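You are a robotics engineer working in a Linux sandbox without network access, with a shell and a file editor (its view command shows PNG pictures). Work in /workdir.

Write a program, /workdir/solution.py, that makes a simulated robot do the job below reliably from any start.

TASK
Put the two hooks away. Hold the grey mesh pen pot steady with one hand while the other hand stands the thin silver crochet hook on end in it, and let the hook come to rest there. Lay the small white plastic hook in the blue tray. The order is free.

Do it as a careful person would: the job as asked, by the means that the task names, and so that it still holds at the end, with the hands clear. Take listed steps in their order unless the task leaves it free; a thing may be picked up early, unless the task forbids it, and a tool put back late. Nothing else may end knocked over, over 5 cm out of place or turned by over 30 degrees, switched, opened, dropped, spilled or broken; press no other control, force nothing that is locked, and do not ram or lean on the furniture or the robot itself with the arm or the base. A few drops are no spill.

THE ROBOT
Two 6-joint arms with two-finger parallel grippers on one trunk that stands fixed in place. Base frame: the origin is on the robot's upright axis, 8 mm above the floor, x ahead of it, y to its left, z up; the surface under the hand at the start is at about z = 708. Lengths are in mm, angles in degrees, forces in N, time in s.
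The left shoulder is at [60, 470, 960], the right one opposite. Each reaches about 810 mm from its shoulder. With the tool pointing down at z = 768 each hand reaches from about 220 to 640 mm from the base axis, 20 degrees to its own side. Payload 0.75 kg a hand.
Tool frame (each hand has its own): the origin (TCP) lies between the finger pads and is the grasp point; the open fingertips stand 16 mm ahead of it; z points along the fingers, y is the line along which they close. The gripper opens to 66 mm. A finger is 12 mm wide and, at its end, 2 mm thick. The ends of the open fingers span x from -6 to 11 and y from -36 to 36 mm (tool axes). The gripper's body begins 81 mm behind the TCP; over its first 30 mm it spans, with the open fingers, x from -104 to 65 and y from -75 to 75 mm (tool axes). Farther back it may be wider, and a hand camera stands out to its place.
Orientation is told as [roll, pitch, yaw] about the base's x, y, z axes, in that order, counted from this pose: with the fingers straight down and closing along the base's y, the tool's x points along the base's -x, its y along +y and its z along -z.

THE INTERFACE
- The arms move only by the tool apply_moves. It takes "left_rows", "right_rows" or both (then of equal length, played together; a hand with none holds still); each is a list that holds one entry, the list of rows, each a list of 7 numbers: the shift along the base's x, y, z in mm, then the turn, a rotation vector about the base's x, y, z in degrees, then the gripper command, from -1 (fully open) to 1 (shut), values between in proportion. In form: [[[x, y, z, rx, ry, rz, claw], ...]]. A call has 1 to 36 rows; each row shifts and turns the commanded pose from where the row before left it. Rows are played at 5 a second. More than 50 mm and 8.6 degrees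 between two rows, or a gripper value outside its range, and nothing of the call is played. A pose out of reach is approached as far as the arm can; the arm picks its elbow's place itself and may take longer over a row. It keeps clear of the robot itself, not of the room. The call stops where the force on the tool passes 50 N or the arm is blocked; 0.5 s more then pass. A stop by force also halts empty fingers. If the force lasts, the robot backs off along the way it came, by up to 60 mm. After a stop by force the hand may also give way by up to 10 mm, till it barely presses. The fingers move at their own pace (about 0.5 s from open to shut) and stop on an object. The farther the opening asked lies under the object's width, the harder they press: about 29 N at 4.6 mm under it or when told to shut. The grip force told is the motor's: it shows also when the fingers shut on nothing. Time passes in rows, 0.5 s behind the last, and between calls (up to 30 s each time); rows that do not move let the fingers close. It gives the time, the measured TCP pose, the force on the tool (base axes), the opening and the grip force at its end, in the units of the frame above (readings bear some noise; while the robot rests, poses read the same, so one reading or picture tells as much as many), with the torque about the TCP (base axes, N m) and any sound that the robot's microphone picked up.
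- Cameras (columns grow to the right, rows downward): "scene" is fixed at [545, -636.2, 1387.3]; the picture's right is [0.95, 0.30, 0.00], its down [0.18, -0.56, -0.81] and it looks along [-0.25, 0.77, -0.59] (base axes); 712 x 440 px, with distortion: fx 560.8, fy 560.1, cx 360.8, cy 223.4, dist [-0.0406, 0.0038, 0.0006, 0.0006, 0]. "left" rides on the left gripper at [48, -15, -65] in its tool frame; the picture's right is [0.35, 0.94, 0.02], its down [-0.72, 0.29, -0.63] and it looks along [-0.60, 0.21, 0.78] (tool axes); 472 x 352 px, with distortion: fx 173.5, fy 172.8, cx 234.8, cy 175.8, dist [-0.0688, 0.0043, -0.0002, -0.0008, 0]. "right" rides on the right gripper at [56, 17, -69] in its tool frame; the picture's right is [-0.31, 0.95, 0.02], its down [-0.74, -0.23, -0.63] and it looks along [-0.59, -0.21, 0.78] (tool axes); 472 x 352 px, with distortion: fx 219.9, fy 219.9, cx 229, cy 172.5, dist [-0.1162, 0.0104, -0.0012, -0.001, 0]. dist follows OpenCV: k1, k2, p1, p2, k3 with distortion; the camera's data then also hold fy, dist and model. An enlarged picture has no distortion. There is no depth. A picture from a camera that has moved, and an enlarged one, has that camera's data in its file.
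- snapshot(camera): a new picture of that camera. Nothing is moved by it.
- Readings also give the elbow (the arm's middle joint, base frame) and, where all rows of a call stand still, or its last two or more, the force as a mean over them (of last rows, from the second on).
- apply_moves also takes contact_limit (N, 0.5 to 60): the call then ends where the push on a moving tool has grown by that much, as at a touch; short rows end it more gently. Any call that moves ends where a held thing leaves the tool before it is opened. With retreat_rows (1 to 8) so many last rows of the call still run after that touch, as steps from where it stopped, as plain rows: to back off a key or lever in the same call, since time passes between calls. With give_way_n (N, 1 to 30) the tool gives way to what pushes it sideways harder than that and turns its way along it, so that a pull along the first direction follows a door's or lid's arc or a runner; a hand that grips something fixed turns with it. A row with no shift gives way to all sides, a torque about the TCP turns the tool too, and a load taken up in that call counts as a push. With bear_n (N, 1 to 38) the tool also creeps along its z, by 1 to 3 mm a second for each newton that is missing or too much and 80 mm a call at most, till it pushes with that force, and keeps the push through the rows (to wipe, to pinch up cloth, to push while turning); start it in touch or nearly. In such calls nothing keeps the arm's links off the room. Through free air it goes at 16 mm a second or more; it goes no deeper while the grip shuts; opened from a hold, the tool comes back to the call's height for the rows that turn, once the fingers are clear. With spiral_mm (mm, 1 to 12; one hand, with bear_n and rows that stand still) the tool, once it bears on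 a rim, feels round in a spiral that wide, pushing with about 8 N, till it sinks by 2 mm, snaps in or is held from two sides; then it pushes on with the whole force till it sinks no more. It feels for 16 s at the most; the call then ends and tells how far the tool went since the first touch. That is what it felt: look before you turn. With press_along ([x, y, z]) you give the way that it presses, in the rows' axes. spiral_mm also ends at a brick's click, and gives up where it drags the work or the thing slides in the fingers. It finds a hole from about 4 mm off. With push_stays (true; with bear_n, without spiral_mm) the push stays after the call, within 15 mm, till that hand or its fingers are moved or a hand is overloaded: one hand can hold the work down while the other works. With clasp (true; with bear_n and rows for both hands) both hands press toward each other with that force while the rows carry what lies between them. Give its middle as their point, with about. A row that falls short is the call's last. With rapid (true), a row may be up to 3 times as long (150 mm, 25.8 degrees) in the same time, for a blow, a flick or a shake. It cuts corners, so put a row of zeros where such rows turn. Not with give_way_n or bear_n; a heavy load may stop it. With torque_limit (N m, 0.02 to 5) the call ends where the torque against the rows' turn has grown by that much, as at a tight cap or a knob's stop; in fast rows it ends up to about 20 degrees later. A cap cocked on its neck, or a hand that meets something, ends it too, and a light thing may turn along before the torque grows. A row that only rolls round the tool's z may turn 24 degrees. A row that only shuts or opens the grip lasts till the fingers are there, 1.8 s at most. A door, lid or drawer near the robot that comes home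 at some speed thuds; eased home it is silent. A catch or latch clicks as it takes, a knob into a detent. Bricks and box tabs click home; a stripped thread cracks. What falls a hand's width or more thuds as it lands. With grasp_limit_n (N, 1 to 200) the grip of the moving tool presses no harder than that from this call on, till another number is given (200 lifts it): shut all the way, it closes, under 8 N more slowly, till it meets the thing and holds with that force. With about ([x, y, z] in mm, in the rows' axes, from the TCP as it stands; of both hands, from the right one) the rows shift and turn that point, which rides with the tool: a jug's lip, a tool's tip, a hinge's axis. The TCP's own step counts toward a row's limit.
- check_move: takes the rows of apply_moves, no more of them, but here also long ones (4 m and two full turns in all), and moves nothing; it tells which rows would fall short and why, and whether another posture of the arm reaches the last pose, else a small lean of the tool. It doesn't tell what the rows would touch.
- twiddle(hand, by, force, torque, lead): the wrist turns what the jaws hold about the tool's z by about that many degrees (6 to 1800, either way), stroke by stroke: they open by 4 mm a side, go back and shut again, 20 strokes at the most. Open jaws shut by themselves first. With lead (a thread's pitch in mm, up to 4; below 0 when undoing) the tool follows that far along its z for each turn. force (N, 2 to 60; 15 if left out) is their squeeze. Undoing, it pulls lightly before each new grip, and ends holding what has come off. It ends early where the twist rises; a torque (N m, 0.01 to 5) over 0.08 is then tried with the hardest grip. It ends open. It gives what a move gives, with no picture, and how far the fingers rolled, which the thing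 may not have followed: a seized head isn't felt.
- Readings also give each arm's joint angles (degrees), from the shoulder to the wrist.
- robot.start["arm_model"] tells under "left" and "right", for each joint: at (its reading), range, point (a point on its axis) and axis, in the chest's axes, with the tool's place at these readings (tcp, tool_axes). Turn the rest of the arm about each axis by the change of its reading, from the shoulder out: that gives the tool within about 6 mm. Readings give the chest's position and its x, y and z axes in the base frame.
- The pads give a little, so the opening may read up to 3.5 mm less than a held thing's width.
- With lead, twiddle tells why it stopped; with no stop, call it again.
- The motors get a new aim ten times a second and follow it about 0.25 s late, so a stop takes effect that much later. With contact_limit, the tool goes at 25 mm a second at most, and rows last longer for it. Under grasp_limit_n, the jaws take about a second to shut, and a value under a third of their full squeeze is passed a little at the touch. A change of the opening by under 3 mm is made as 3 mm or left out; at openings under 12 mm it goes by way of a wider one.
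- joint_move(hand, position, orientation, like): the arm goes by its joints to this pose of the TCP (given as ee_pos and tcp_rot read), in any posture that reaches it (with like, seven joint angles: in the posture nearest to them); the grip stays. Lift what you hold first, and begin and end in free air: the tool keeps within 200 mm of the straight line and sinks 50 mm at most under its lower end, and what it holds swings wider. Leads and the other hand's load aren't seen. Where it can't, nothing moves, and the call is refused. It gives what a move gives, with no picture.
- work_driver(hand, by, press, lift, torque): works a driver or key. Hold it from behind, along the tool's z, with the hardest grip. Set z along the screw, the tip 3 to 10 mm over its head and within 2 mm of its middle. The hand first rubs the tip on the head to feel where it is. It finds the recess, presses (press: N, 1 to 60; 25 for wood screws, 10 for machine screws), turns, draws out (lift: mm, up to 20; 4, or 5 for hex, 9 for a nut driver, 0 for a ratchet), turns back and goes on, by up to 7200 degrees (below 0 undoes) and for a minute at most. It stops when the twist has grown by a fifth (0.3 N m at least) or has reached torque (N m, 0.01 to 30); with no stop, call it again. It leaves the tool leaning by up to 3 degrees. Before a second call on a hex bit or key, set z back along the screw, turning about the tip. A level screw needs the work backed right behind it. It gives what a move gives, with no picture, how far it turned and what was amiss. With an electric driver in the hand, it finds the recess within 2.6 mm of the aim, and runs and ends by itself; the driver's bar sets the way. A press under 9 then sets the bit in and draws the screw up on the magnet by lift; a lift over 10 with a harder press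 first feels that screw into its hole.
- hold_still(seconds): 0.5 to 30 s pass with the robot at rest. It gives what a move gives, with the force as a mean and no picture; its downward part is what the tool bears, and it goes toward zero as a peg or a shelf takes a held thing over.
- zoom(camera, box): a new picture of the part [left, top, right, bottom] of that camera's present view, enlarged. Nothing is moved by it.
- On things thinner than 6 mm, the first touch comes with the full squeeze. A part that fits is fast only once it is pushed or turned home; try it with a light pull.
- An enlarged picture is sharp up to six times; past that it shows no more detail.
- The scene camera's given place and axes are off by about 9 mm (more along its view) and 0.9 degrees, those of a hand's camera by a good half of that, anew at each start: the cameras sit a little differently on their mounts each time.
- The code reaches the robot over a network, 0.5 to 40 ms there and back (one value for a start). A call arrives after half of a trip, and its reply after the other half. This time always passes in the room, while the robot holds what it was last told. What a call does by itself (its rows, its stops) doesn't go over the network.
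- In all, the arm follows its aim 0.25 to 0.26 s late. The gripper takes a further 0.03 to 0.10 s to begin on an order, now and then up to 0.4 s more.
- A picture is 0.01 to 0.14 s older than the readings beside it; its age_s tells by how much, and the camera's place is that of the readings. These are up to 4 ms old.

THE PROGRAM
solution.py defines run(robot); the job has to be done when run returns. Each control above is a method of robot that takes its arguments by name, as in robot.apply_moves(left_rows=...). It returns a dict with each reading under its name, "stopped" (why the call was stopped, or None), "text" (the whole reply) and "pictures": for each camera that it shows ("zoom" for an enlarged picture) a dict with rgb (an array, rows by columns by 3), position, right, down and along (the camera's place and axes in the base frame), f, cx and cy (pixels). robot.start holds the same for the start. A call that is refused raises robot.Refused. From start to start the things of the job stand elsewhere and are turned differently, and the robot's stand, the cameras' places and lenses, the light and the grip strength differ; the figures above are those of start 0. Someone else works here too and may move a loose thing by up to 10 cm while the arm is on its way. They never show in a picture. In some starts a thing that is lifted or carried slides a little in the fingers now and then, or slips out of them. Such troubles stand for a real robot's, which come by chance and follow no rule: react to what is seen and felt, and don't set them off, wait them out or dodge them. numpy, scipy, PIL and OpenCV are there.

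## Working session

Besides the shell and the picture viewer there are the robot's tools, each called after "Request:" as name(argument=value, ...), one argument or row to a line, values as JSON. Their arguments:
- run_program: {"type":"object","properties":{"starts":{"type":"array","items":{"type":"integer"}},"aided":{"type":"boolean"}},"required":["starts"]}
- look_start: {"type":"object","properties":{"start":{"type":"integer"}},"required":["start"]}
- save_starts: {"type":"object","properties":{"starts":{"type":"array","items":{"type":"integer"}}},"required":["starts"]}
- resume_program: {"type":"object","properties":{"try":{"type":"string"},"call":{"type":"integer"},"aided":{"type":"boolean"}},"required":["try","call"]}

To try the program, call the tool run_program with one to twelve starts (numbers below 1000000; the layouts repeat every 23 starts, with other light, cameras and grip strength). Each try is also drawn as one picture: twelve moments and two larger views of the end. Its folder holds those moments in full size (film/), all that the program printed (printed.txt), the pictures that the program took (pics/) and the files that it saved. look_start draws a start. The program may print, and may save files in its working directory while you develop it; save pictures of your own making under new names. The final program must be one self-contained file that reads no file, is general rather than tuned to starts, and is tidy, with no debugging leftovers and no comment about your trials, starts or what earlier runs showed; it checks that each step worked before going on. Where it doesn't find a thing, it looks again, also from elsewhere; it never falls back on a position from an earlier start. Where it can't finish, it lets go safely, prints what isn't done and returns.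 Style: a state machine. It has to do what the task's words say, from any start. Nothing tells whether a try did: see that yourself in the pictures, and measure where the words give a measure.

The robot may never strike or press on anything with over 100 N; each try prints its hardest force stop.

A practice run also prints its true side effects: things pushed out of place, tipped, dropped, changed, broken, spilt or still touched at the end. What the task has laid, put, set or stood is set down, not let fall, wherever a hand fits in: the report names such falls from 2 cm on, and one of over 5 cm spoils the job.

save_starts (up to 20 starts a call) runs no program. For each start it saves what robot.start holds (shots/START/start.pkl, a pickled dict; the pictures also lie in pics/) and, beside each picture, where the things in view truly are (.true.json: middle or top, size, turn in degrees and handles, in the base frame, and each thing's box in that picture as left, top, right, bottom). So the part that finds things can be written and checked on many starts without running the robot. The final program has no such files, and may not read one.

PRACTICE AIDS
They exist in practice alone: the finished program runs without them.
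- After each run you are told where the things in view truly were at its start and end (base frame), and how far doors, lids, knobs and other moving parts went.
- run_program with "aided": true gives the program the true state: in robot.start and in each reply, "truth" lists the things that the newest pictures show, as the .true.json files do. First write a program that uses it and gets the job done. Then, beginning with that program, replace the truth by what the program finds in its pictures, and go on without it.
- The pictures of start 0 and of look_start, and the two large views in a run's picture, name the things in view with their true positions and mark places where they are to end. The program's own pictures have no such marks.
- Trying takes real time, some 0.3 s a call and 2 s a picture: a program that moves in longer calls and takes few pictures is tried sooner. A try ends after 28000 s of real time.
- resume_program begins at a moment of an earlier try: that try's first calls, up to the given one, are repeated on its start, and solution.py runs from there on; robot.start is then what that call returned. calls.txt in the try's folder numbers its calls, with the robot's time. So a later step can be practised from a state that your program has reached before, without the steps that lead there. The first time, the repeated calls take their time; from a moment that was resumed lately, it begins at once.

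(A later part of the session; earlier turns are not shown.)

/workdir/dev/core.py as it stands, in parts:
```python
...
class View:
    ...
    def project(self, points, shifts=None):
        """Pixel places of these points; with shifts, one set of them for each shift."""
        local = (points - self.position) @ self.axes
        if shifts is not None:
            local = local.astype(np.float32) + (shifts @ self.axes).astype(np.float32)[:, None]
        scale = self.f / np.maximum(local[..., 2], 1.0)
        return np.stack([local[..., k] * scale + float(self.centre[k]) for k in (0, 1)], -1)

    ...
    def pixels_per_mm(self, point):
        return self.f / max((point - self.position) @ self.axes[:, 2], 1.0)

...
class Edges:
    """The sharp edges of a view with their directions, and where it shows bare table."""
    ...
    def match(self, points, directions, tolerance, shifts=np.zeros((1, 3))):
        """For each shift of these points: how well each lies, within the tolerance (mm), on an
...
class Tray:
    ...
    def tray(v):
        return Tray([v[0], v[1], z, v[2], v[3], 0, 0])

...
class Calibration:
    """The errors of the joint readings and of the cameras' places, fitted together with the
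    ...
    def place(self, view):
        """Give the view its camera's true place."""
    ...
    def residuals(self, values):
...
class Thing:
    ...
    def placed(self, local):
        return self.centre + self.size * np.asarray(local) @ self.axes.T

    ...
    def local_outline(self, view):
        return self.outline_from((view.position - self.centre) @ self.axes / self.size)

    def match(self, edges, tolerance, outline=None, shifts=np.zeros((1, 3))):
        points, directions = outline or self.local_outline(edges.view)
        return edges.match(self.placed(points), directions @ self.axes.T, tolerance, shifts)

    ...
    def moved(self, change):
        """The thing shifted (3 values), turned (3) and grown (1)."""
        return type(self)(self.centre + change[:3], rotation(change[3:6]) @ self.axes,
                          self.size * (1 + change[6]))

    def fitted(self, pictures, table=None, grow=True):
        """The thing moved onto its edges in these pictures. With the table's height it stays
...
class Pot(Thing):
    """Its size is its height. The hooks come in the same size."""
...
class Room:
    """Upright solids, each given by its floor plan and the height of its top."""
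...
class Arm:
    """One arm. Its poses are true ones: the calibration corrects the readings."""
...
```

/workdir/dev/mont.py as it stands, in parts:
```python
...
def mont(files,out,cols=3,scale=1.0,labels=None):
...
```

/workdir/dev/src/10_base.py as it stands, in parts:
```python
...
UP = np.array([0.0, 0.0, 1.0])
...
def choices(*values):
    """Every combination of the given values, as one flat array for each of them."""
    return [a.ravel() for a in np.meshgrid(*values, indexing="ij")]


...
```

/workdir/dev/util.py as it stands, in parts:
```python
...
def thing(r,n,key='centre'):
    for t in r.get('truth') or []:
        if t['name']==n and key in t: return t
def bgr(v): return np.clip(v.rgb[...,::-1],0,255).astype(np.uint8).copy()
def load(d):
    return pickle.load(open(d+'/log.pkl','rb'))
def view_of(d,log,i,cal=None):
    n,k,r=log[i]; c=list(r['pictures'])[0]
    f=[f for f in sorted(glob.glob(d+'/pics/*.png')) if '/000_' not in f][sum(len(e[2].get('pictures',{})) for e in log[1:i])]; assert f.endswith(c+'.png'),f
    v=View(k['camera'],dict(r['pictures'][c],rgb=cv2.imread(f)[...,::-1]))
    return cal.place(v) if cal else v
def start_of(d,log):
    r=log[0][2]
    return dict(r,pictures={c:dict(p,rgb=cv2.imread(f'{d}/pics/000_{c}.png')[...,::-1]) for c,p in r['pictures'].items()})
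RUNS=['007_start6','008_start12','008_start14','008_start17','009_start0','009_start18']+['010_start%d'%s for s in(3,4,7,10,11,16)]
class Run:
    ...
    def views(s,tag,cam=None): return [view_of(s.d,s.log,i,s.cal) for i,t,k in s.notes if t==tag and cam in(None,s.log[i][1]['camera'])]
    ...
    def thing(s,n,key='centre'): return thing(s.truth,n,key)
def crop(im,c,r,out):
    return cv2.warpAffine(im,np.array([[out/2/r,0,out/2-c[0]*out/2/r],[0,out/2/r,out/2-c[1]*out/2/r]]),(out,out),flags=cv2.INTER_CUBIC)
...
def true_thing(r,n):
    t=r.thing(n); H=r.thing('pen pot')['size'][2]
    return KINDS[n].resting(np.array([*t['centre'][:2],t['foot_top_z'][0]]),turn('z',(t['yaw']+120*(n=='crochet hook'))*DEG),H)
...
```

View /workdir/runs/011_start1/film.png

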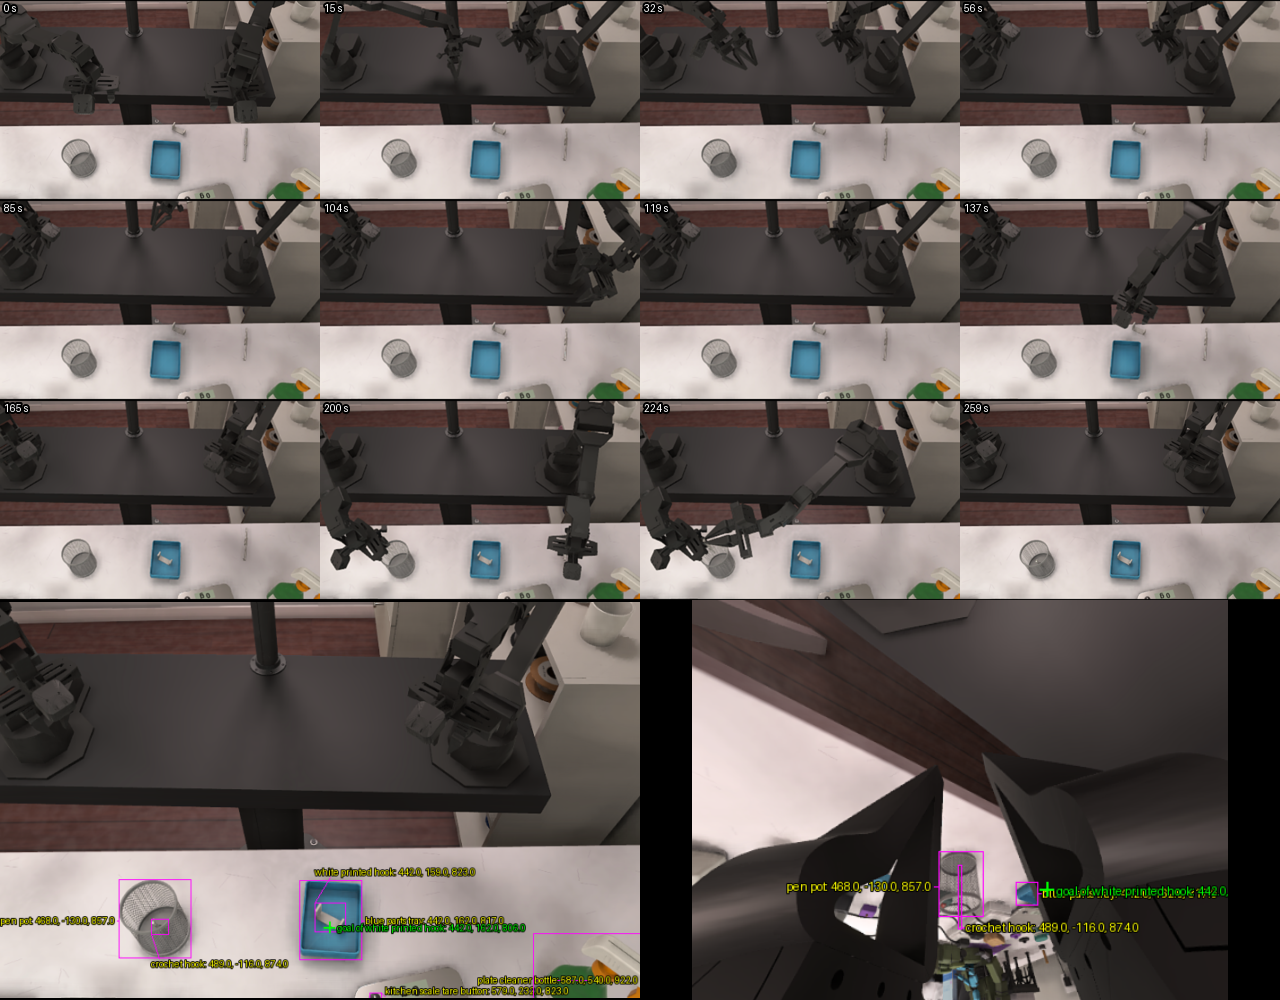

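```bash
cd /workdir && cat >> dev/util.py <<'EOF'
KN={'Pot':Pot,'CrochetHook':CrochetHook,'WhiteHook':WhiteHook}
def mk(d):
    t=KN[d['kind']](d['centre'],d['axes'],d['size']); t.score=d['score']; return t
class Try:
    def __init__(s,name):
        s.d=name if '/' in name else '/workdir/runs/'+name; s.n=int(name.split('start')[1]); s.log,s.notes=load(s.d); s.start=start_of(s.d,s.log)
        f=Calibration.add_fingers; Calibration.add_fingers=lambda s,v:None; s.cal=Calibration(s.start); Calibration.add_fingers=f
        k=[k for i,t,k in s.notes if t=='calib' and k['tray'] is not None][-1]; s.cal.residuals(np.r_[k['errors'],k['tray']])
    def view(s,i):
        while not s.log[i][2].get('pictures') or 'camera' not in s.log[i][1]: i-=1
        return view_of(s.d,s.log,i,s.cal)
    def truth(s,name,i=None,key='centre'):
        for e in reversed(s.log[:None if i is None else i+1]):
            t=thing(e[2],name,key)
            if t: return t
    def arm(s,side,i):
        import types
        link=types.SimpleNamespace(reading=[e[2] for e in s.log[:i+1] if 'left_ee_pos' in e[2]][-1]); return Arm(side,link,s.cal,Room())
def over(v,ths):
    im=bgr(v)
    for th,col in zip(ths,[(0,0,255),(0,255,0),(255,0,0)]):
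        for p in v.project(th.placed(th.local_outline(v)[0])): cv2.circle(im,tuple(np.clip(np.round(p*8),-9999,9999).astype(int)),12,col,-1,cv2.LINE_AA,3)
    return im
EOF
cat > dev/see.py <<'EOF'
# see.py out cols scale tag[,tag] runs...   (tag may be call numbers)
from util import *
ims=[];labs=[]; tags=sys.argv[4].split(',')
for name in sys.argv[5:]:
    r=Try(name)
    for t in tags:
        if t.isdigit(): ims.append(cv2.resize(bgr(r.view(int(t))),(472,352))); labs.append(f'{r.n} {t}')
    for i,t,k in r.notes:
        res=k.get('result'); full=t+(':'+res['kind'] if res else '')
        if t in tags or full in tags:
            ims.append(cv2.resize(over(r.view(i),[mk(res)] if res else []),(472,352))); labs.append(f'{r.n} {i} {t}'+(f' {res["score"]:.2f}' if res else ''))
mont(ims,sys.argv[1],int(sys.argv[2]),float(sys.argv[3]),labs)
EOF
cat dev/mont.py; ls runs/011_start1/pics | wc -l; python3 dev/see.py tmp/a.png 3 0.9 "last_look,peek above,peek down" 011_start1; python3 - <<'EOF'
import sys; sys.path.insert(0,'/workdir/dev')
from util import *
r=Try('011_start1')
print([(i,e[2].get('left_finger_gap'),e[2].get('left_gripper_force'),e[2].get('right_finger_gap'),e[2].get('right_gripper_force')) for i,e in enumerate(r.log) if i in(78,79,114,115,135,136,137,138,140,160,164)])
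print([(i,e[2].get('right_force')) for i,e in enumerate(r.log) if i in(112,113,114,115,135,160,164)])
EOF
```

```text
import sys,cv2,numpy as np
def mont(files,out,cols=3,scale=1.0,labels=None):
    ims=[]
    for i,f in enumerate(files):
        im=cv2.imread(f) if isinstance(f,str) else f.copy()
        if scale!=1: im=cv2.resize(im,None,fx=scale,fy=scale,interpolation=cv2.INTER_AREA if scale<1 else cv2.INTER_CUBIC)
        lab=labels[i] if labels else (f.split('/')[-1] if isinstance(f,str) else str(i))
        cv2.putText(im,str(lab),(3,14),0,0.5,(0,255,255),1)
        ims.append(im)
    h=max(i.shape[0] for i in ims);w=max(i.shape[1] for i in ims)
    rows=(len(ims)+cols-1)//cols
    M=np.zeros((rows*h,cols*w,3),np.uint8)
    for k,im in enumerate(ims):
        M[k//cols*h:k//cols*h+im.shape[0],k%cols*w:k%cols*w+im.shape[1]]=im
    cv2.imwrite(out,M)
if __name__=='__main__':
    mont(sys.argv[4:],sys.argv[1],int(sys.argv[2]),float(sys.argv[3]))
116
[(78, 3.4, 19.8, 65.9, 0.1), (79, 3.4, 19.5, 65.9, 0.0), (114, 21.5, 0.0, 4.6, 7.5), (115, 65.9, 0.1, 4.6, 7.7), (135, 25.6, 0.1, 4.6, 7.7), (136, 8.7, 33.4, 4.6, 8.1), (137, 8.7, 33.0, 4.6, 8.3), (138, 8.7, 33.2, 4.6, 7.9), (140, 8.7, 33.0, 4.6, 7.3), (160, 8.7, 32.7, 4.6, 7.9), (164, 26.8, 0.1, 4.6, 8.0)]
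[(112, [-17.0, -11.1, -5.0]), (113, [5.7, 3.9, 6.2]), (114, [0.4, -0.6, 3.1]), (115, [-0.8, -0.4, 2.9]), (135, [-0.5, -0.4, 2.9]), (160, [-0.3, -1.0, 3.9]), (164, [-0.2, -0.3, 3.1])]
```

View /workdir/tmp/a.png

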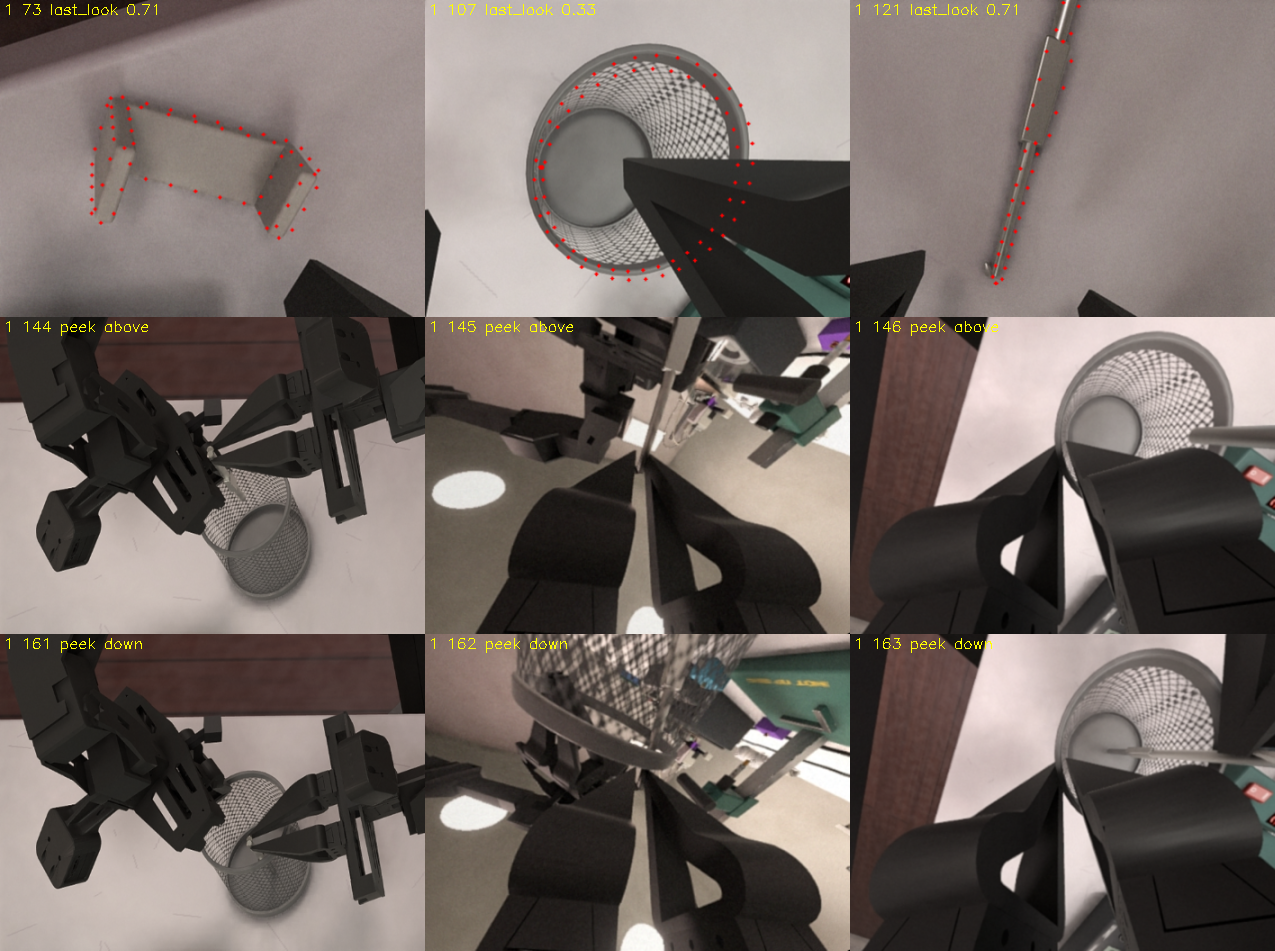

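```bash
cd /workdir && python3 - <<'EOF'
import sys; sys.path.insert(0,'/workdir/dev')
from util import *
r=Try('011_start1')
v=r.view(107); e=Edges(v); p=[mk(k['result']) for i,t,k in r.notes if t=='confirm' and i==101][0]
print(v.position-p.mouth, v.pixels_per_mm(p.mouth))
sh=np.column_stack(choices(np.arange(-8.,9),np.arange(-8.,9),np.arange(-10.,11,2)))
s=p.match(e,1.0,shifts=sh).mean(1)
for z in np.unique(sh[:,2]):
    m=sh[:,2]==z; print(z,sh[m][s[m].argmax()],round(float(s[m].max()),2))
b=p.moved(np.r_[sh[s.argmax()],0,0,0,0])
mont([over(v,[p,b]),cv2.cvtColor((np.linalg.norm(e.lines,axis=-1)*255).astype(np.uint8),8),crop(bgr(r.view(121)),(165,290),50,352)],'tmp/a.png',3,1)
for i in range(101,115): 
    n,k,x=r.log[i]; print(i,n,x.get('right_ee_pos'),x.get('right_force'),np.round(np.sum(k['right_rows'][0],0)[:6],1) if 'right_rows' in k else '', x['pictures'].get('zoom',{}).get('age_s',''))
EOF
```

```text
[-32.  -16.4 117.2] 2.6813747508532457
-10.0 [  3.   4. -10.] 0.37
-8.0 [ 2.  4. -8.] 0.38
-6.0 [ 2.  3. -6.] 0.38
-4.0 [ 2.  2. -4.] 0.38
-2.0 [ 1.  1. -2.] 0.37
0.0 [0. 0. 0.] 0.35
2.0 [3. 2. 2.] 0.32
4.0 [3. 2. 4.] 0.31
6.0 [2. 3. 6.] 0.29
8.0 [2. 2. 8.] 0.27
10.0 [ 1.  1. 10.] 0.23
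101 zoom None None  0.026
102 apply_moves [437.7, -164.0, 943.8] [12.0, 8.2, 5.1] [ -2.8 -23.2 -65.7  -4.3  36.4 -97.3] 
103 apply_moves [438.0, -162.3, 943.1] [4.6, 3.9, -4.7] [ 0.   3.5 13.   1.6 -1.6  0.6] 
104 apply_moves [439.1, -161.0, 951.9] [19.0, 10.9, 0.3] [ 0.   2.3  7.4  0.6 -0.8  0.4] 
105 apply_moves [436.3, -159.6, 952.9] [-9.1, -6.6, -1.4] [ -1.6   0.1 -14.3  -1.2   1.9  -0. ] 
106 apply_moves [436.3, -160.2, 948.6] [-18.8, -11.5, -3.6] [ 3.6 -2.8 -4.3 -0.4  0.2 -0.5] 
107 zoom None None  0.039
108 apply_moves [436.5, -161.0, 948.5] [-19.8, -10.5, -4.7] [0. 0. 0. 0. 0. 0.] 
109 apply_moves [443.5, -161.7, 939.6] [2.5, 2.5, 5.4] [  5.7  -1.1 -14.5   0.3  -0.1  -0. ] 
110 apply_moves [441.9, -162.6, 933.5] [4.6, 4.4, 6.6] [-1.9 -0.8 -5.5 -0.3  0.7 -0.2] 
111 apply_moves [443.0, -161.7, 934.0] [-19.6, -13.0, -4.0] [ 2.9  2.3  5.5  0.1 -0.3  0.2] 
112 apply_moves [442.9, -161.8, 934.9] [-17.0, -11.1, -5.0] [-0.1  0.1  3.9 -0.1 -0.4  0.1] 
113 apply_moves [442.5, -163.1, 913.2] [5.7, 3.9, 6.2] [ -2.9  -1.1 -28.   -0.2   0.5   0.2] 
114 apply_moves [441.4, -163.3, 911.0] [0.4, -0.6, 3.1] [0. 0. 0. 0. 0. 0.] 
```

View /workdir/tmp/a.png

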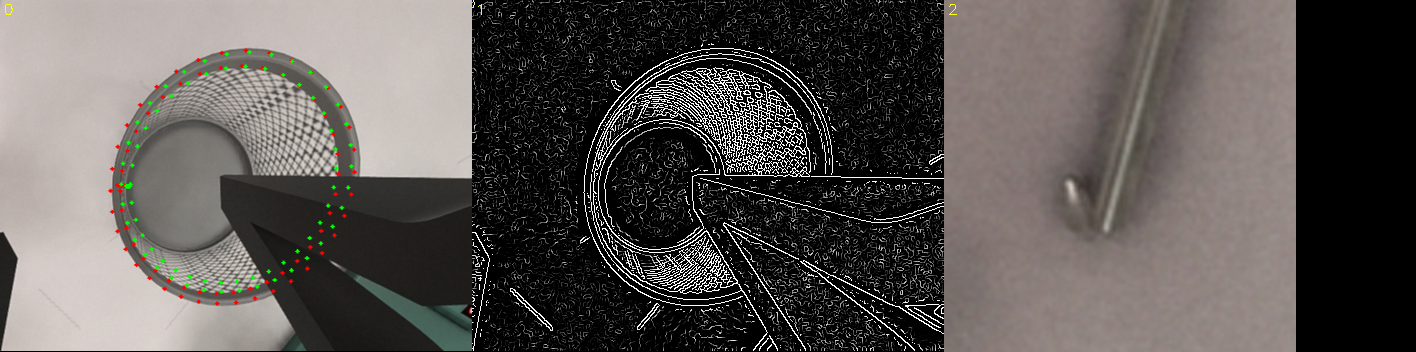

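```bash
cd /workdir && python3 - <<'EOF'
import sys; sys.path.insert(0,'/workdir/dev')
from util import *
r=Try('011_start1')
p=[mk(k['result']) for i,t,k in r.notes if t=='confirm' and i==101][0]
V=[(r.view(101),p),(r.view(107),p)]
for name in RUNS[:6]:
    q=Run(name); t=true_thing(q,'pen pot')
    for v in q.views('hand pen pot'): V.append((v,t.fitted([Edges(v)],q.cal.tray.place[2])))
zs=np.arange(0,0.13,0.01); print(' '*22,(zs*100).round())
for v,p in V:
    e=Edges(v); eye=(v.position-p.centre)/p.size; A=Pot.AROUND; row=[]
    for z in zs:
        ring=A*0.38+UP*(z-.5); cross=ring+(eye-ring)*((0.5-ring[:,2])/(eye[2]-ring[:,2]))[:,None]; m=(np.hypot(*cross[:,:2].T)<0.37)&(A@eye<0)
        row.append(p.match(e,0.5,(ring[m],np.cross(UP,A)[m])).mean() if m.any() else 0)
    print(eye,m.sum(),(np.array(row)*10).round())
EOF
```

```text
                       [ 0.  1.  2.  3.  4.  5.  6.  7.  8.  9. 10. 11. 12.]
[-0.6 -0.5  2. ] 18 [3. 4. 5. 6. 6. 6. 7. 7. 8. 8. 7. 7. 5.]
[-0.3 -0.1  1.6] 18 [2. 3. 3. 4. 4. 4. 4. 5. 5. 6. 6. 6. 6.]
[-1.1 -0.8  2.4] 12 [2. 3. 3. 3. 3. 3. 3. 4. 5. 6. 7. 6. 6.]
[-0.8 -0.6  2.8] 17 [5. 5. 5. 6. 6. 6. 7. 7. 8. 8. 8. 8. 8.]
[-1.2 -0.9  2.5] 11 [4. 5. 6. 7. 6. 6. 5. 5. 5. 6. 6. 6. 6.]
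[-1.2 -1.   2.5] 11 [6. 6. 6. 6. 6. 7. 8. 9. 9. 8. 8. 8. 8.]
[-1.  -0.6  2.8] 16 [4. 5. 5. 5. 6. 6. 6. 7. 6. 6. 6. 6. 6.]
[-1.  -0.8  3. ] 15 [4. 5. 5. 5. 5. 6. 6. 6. 6. 6. 6. 6. 6.]
```

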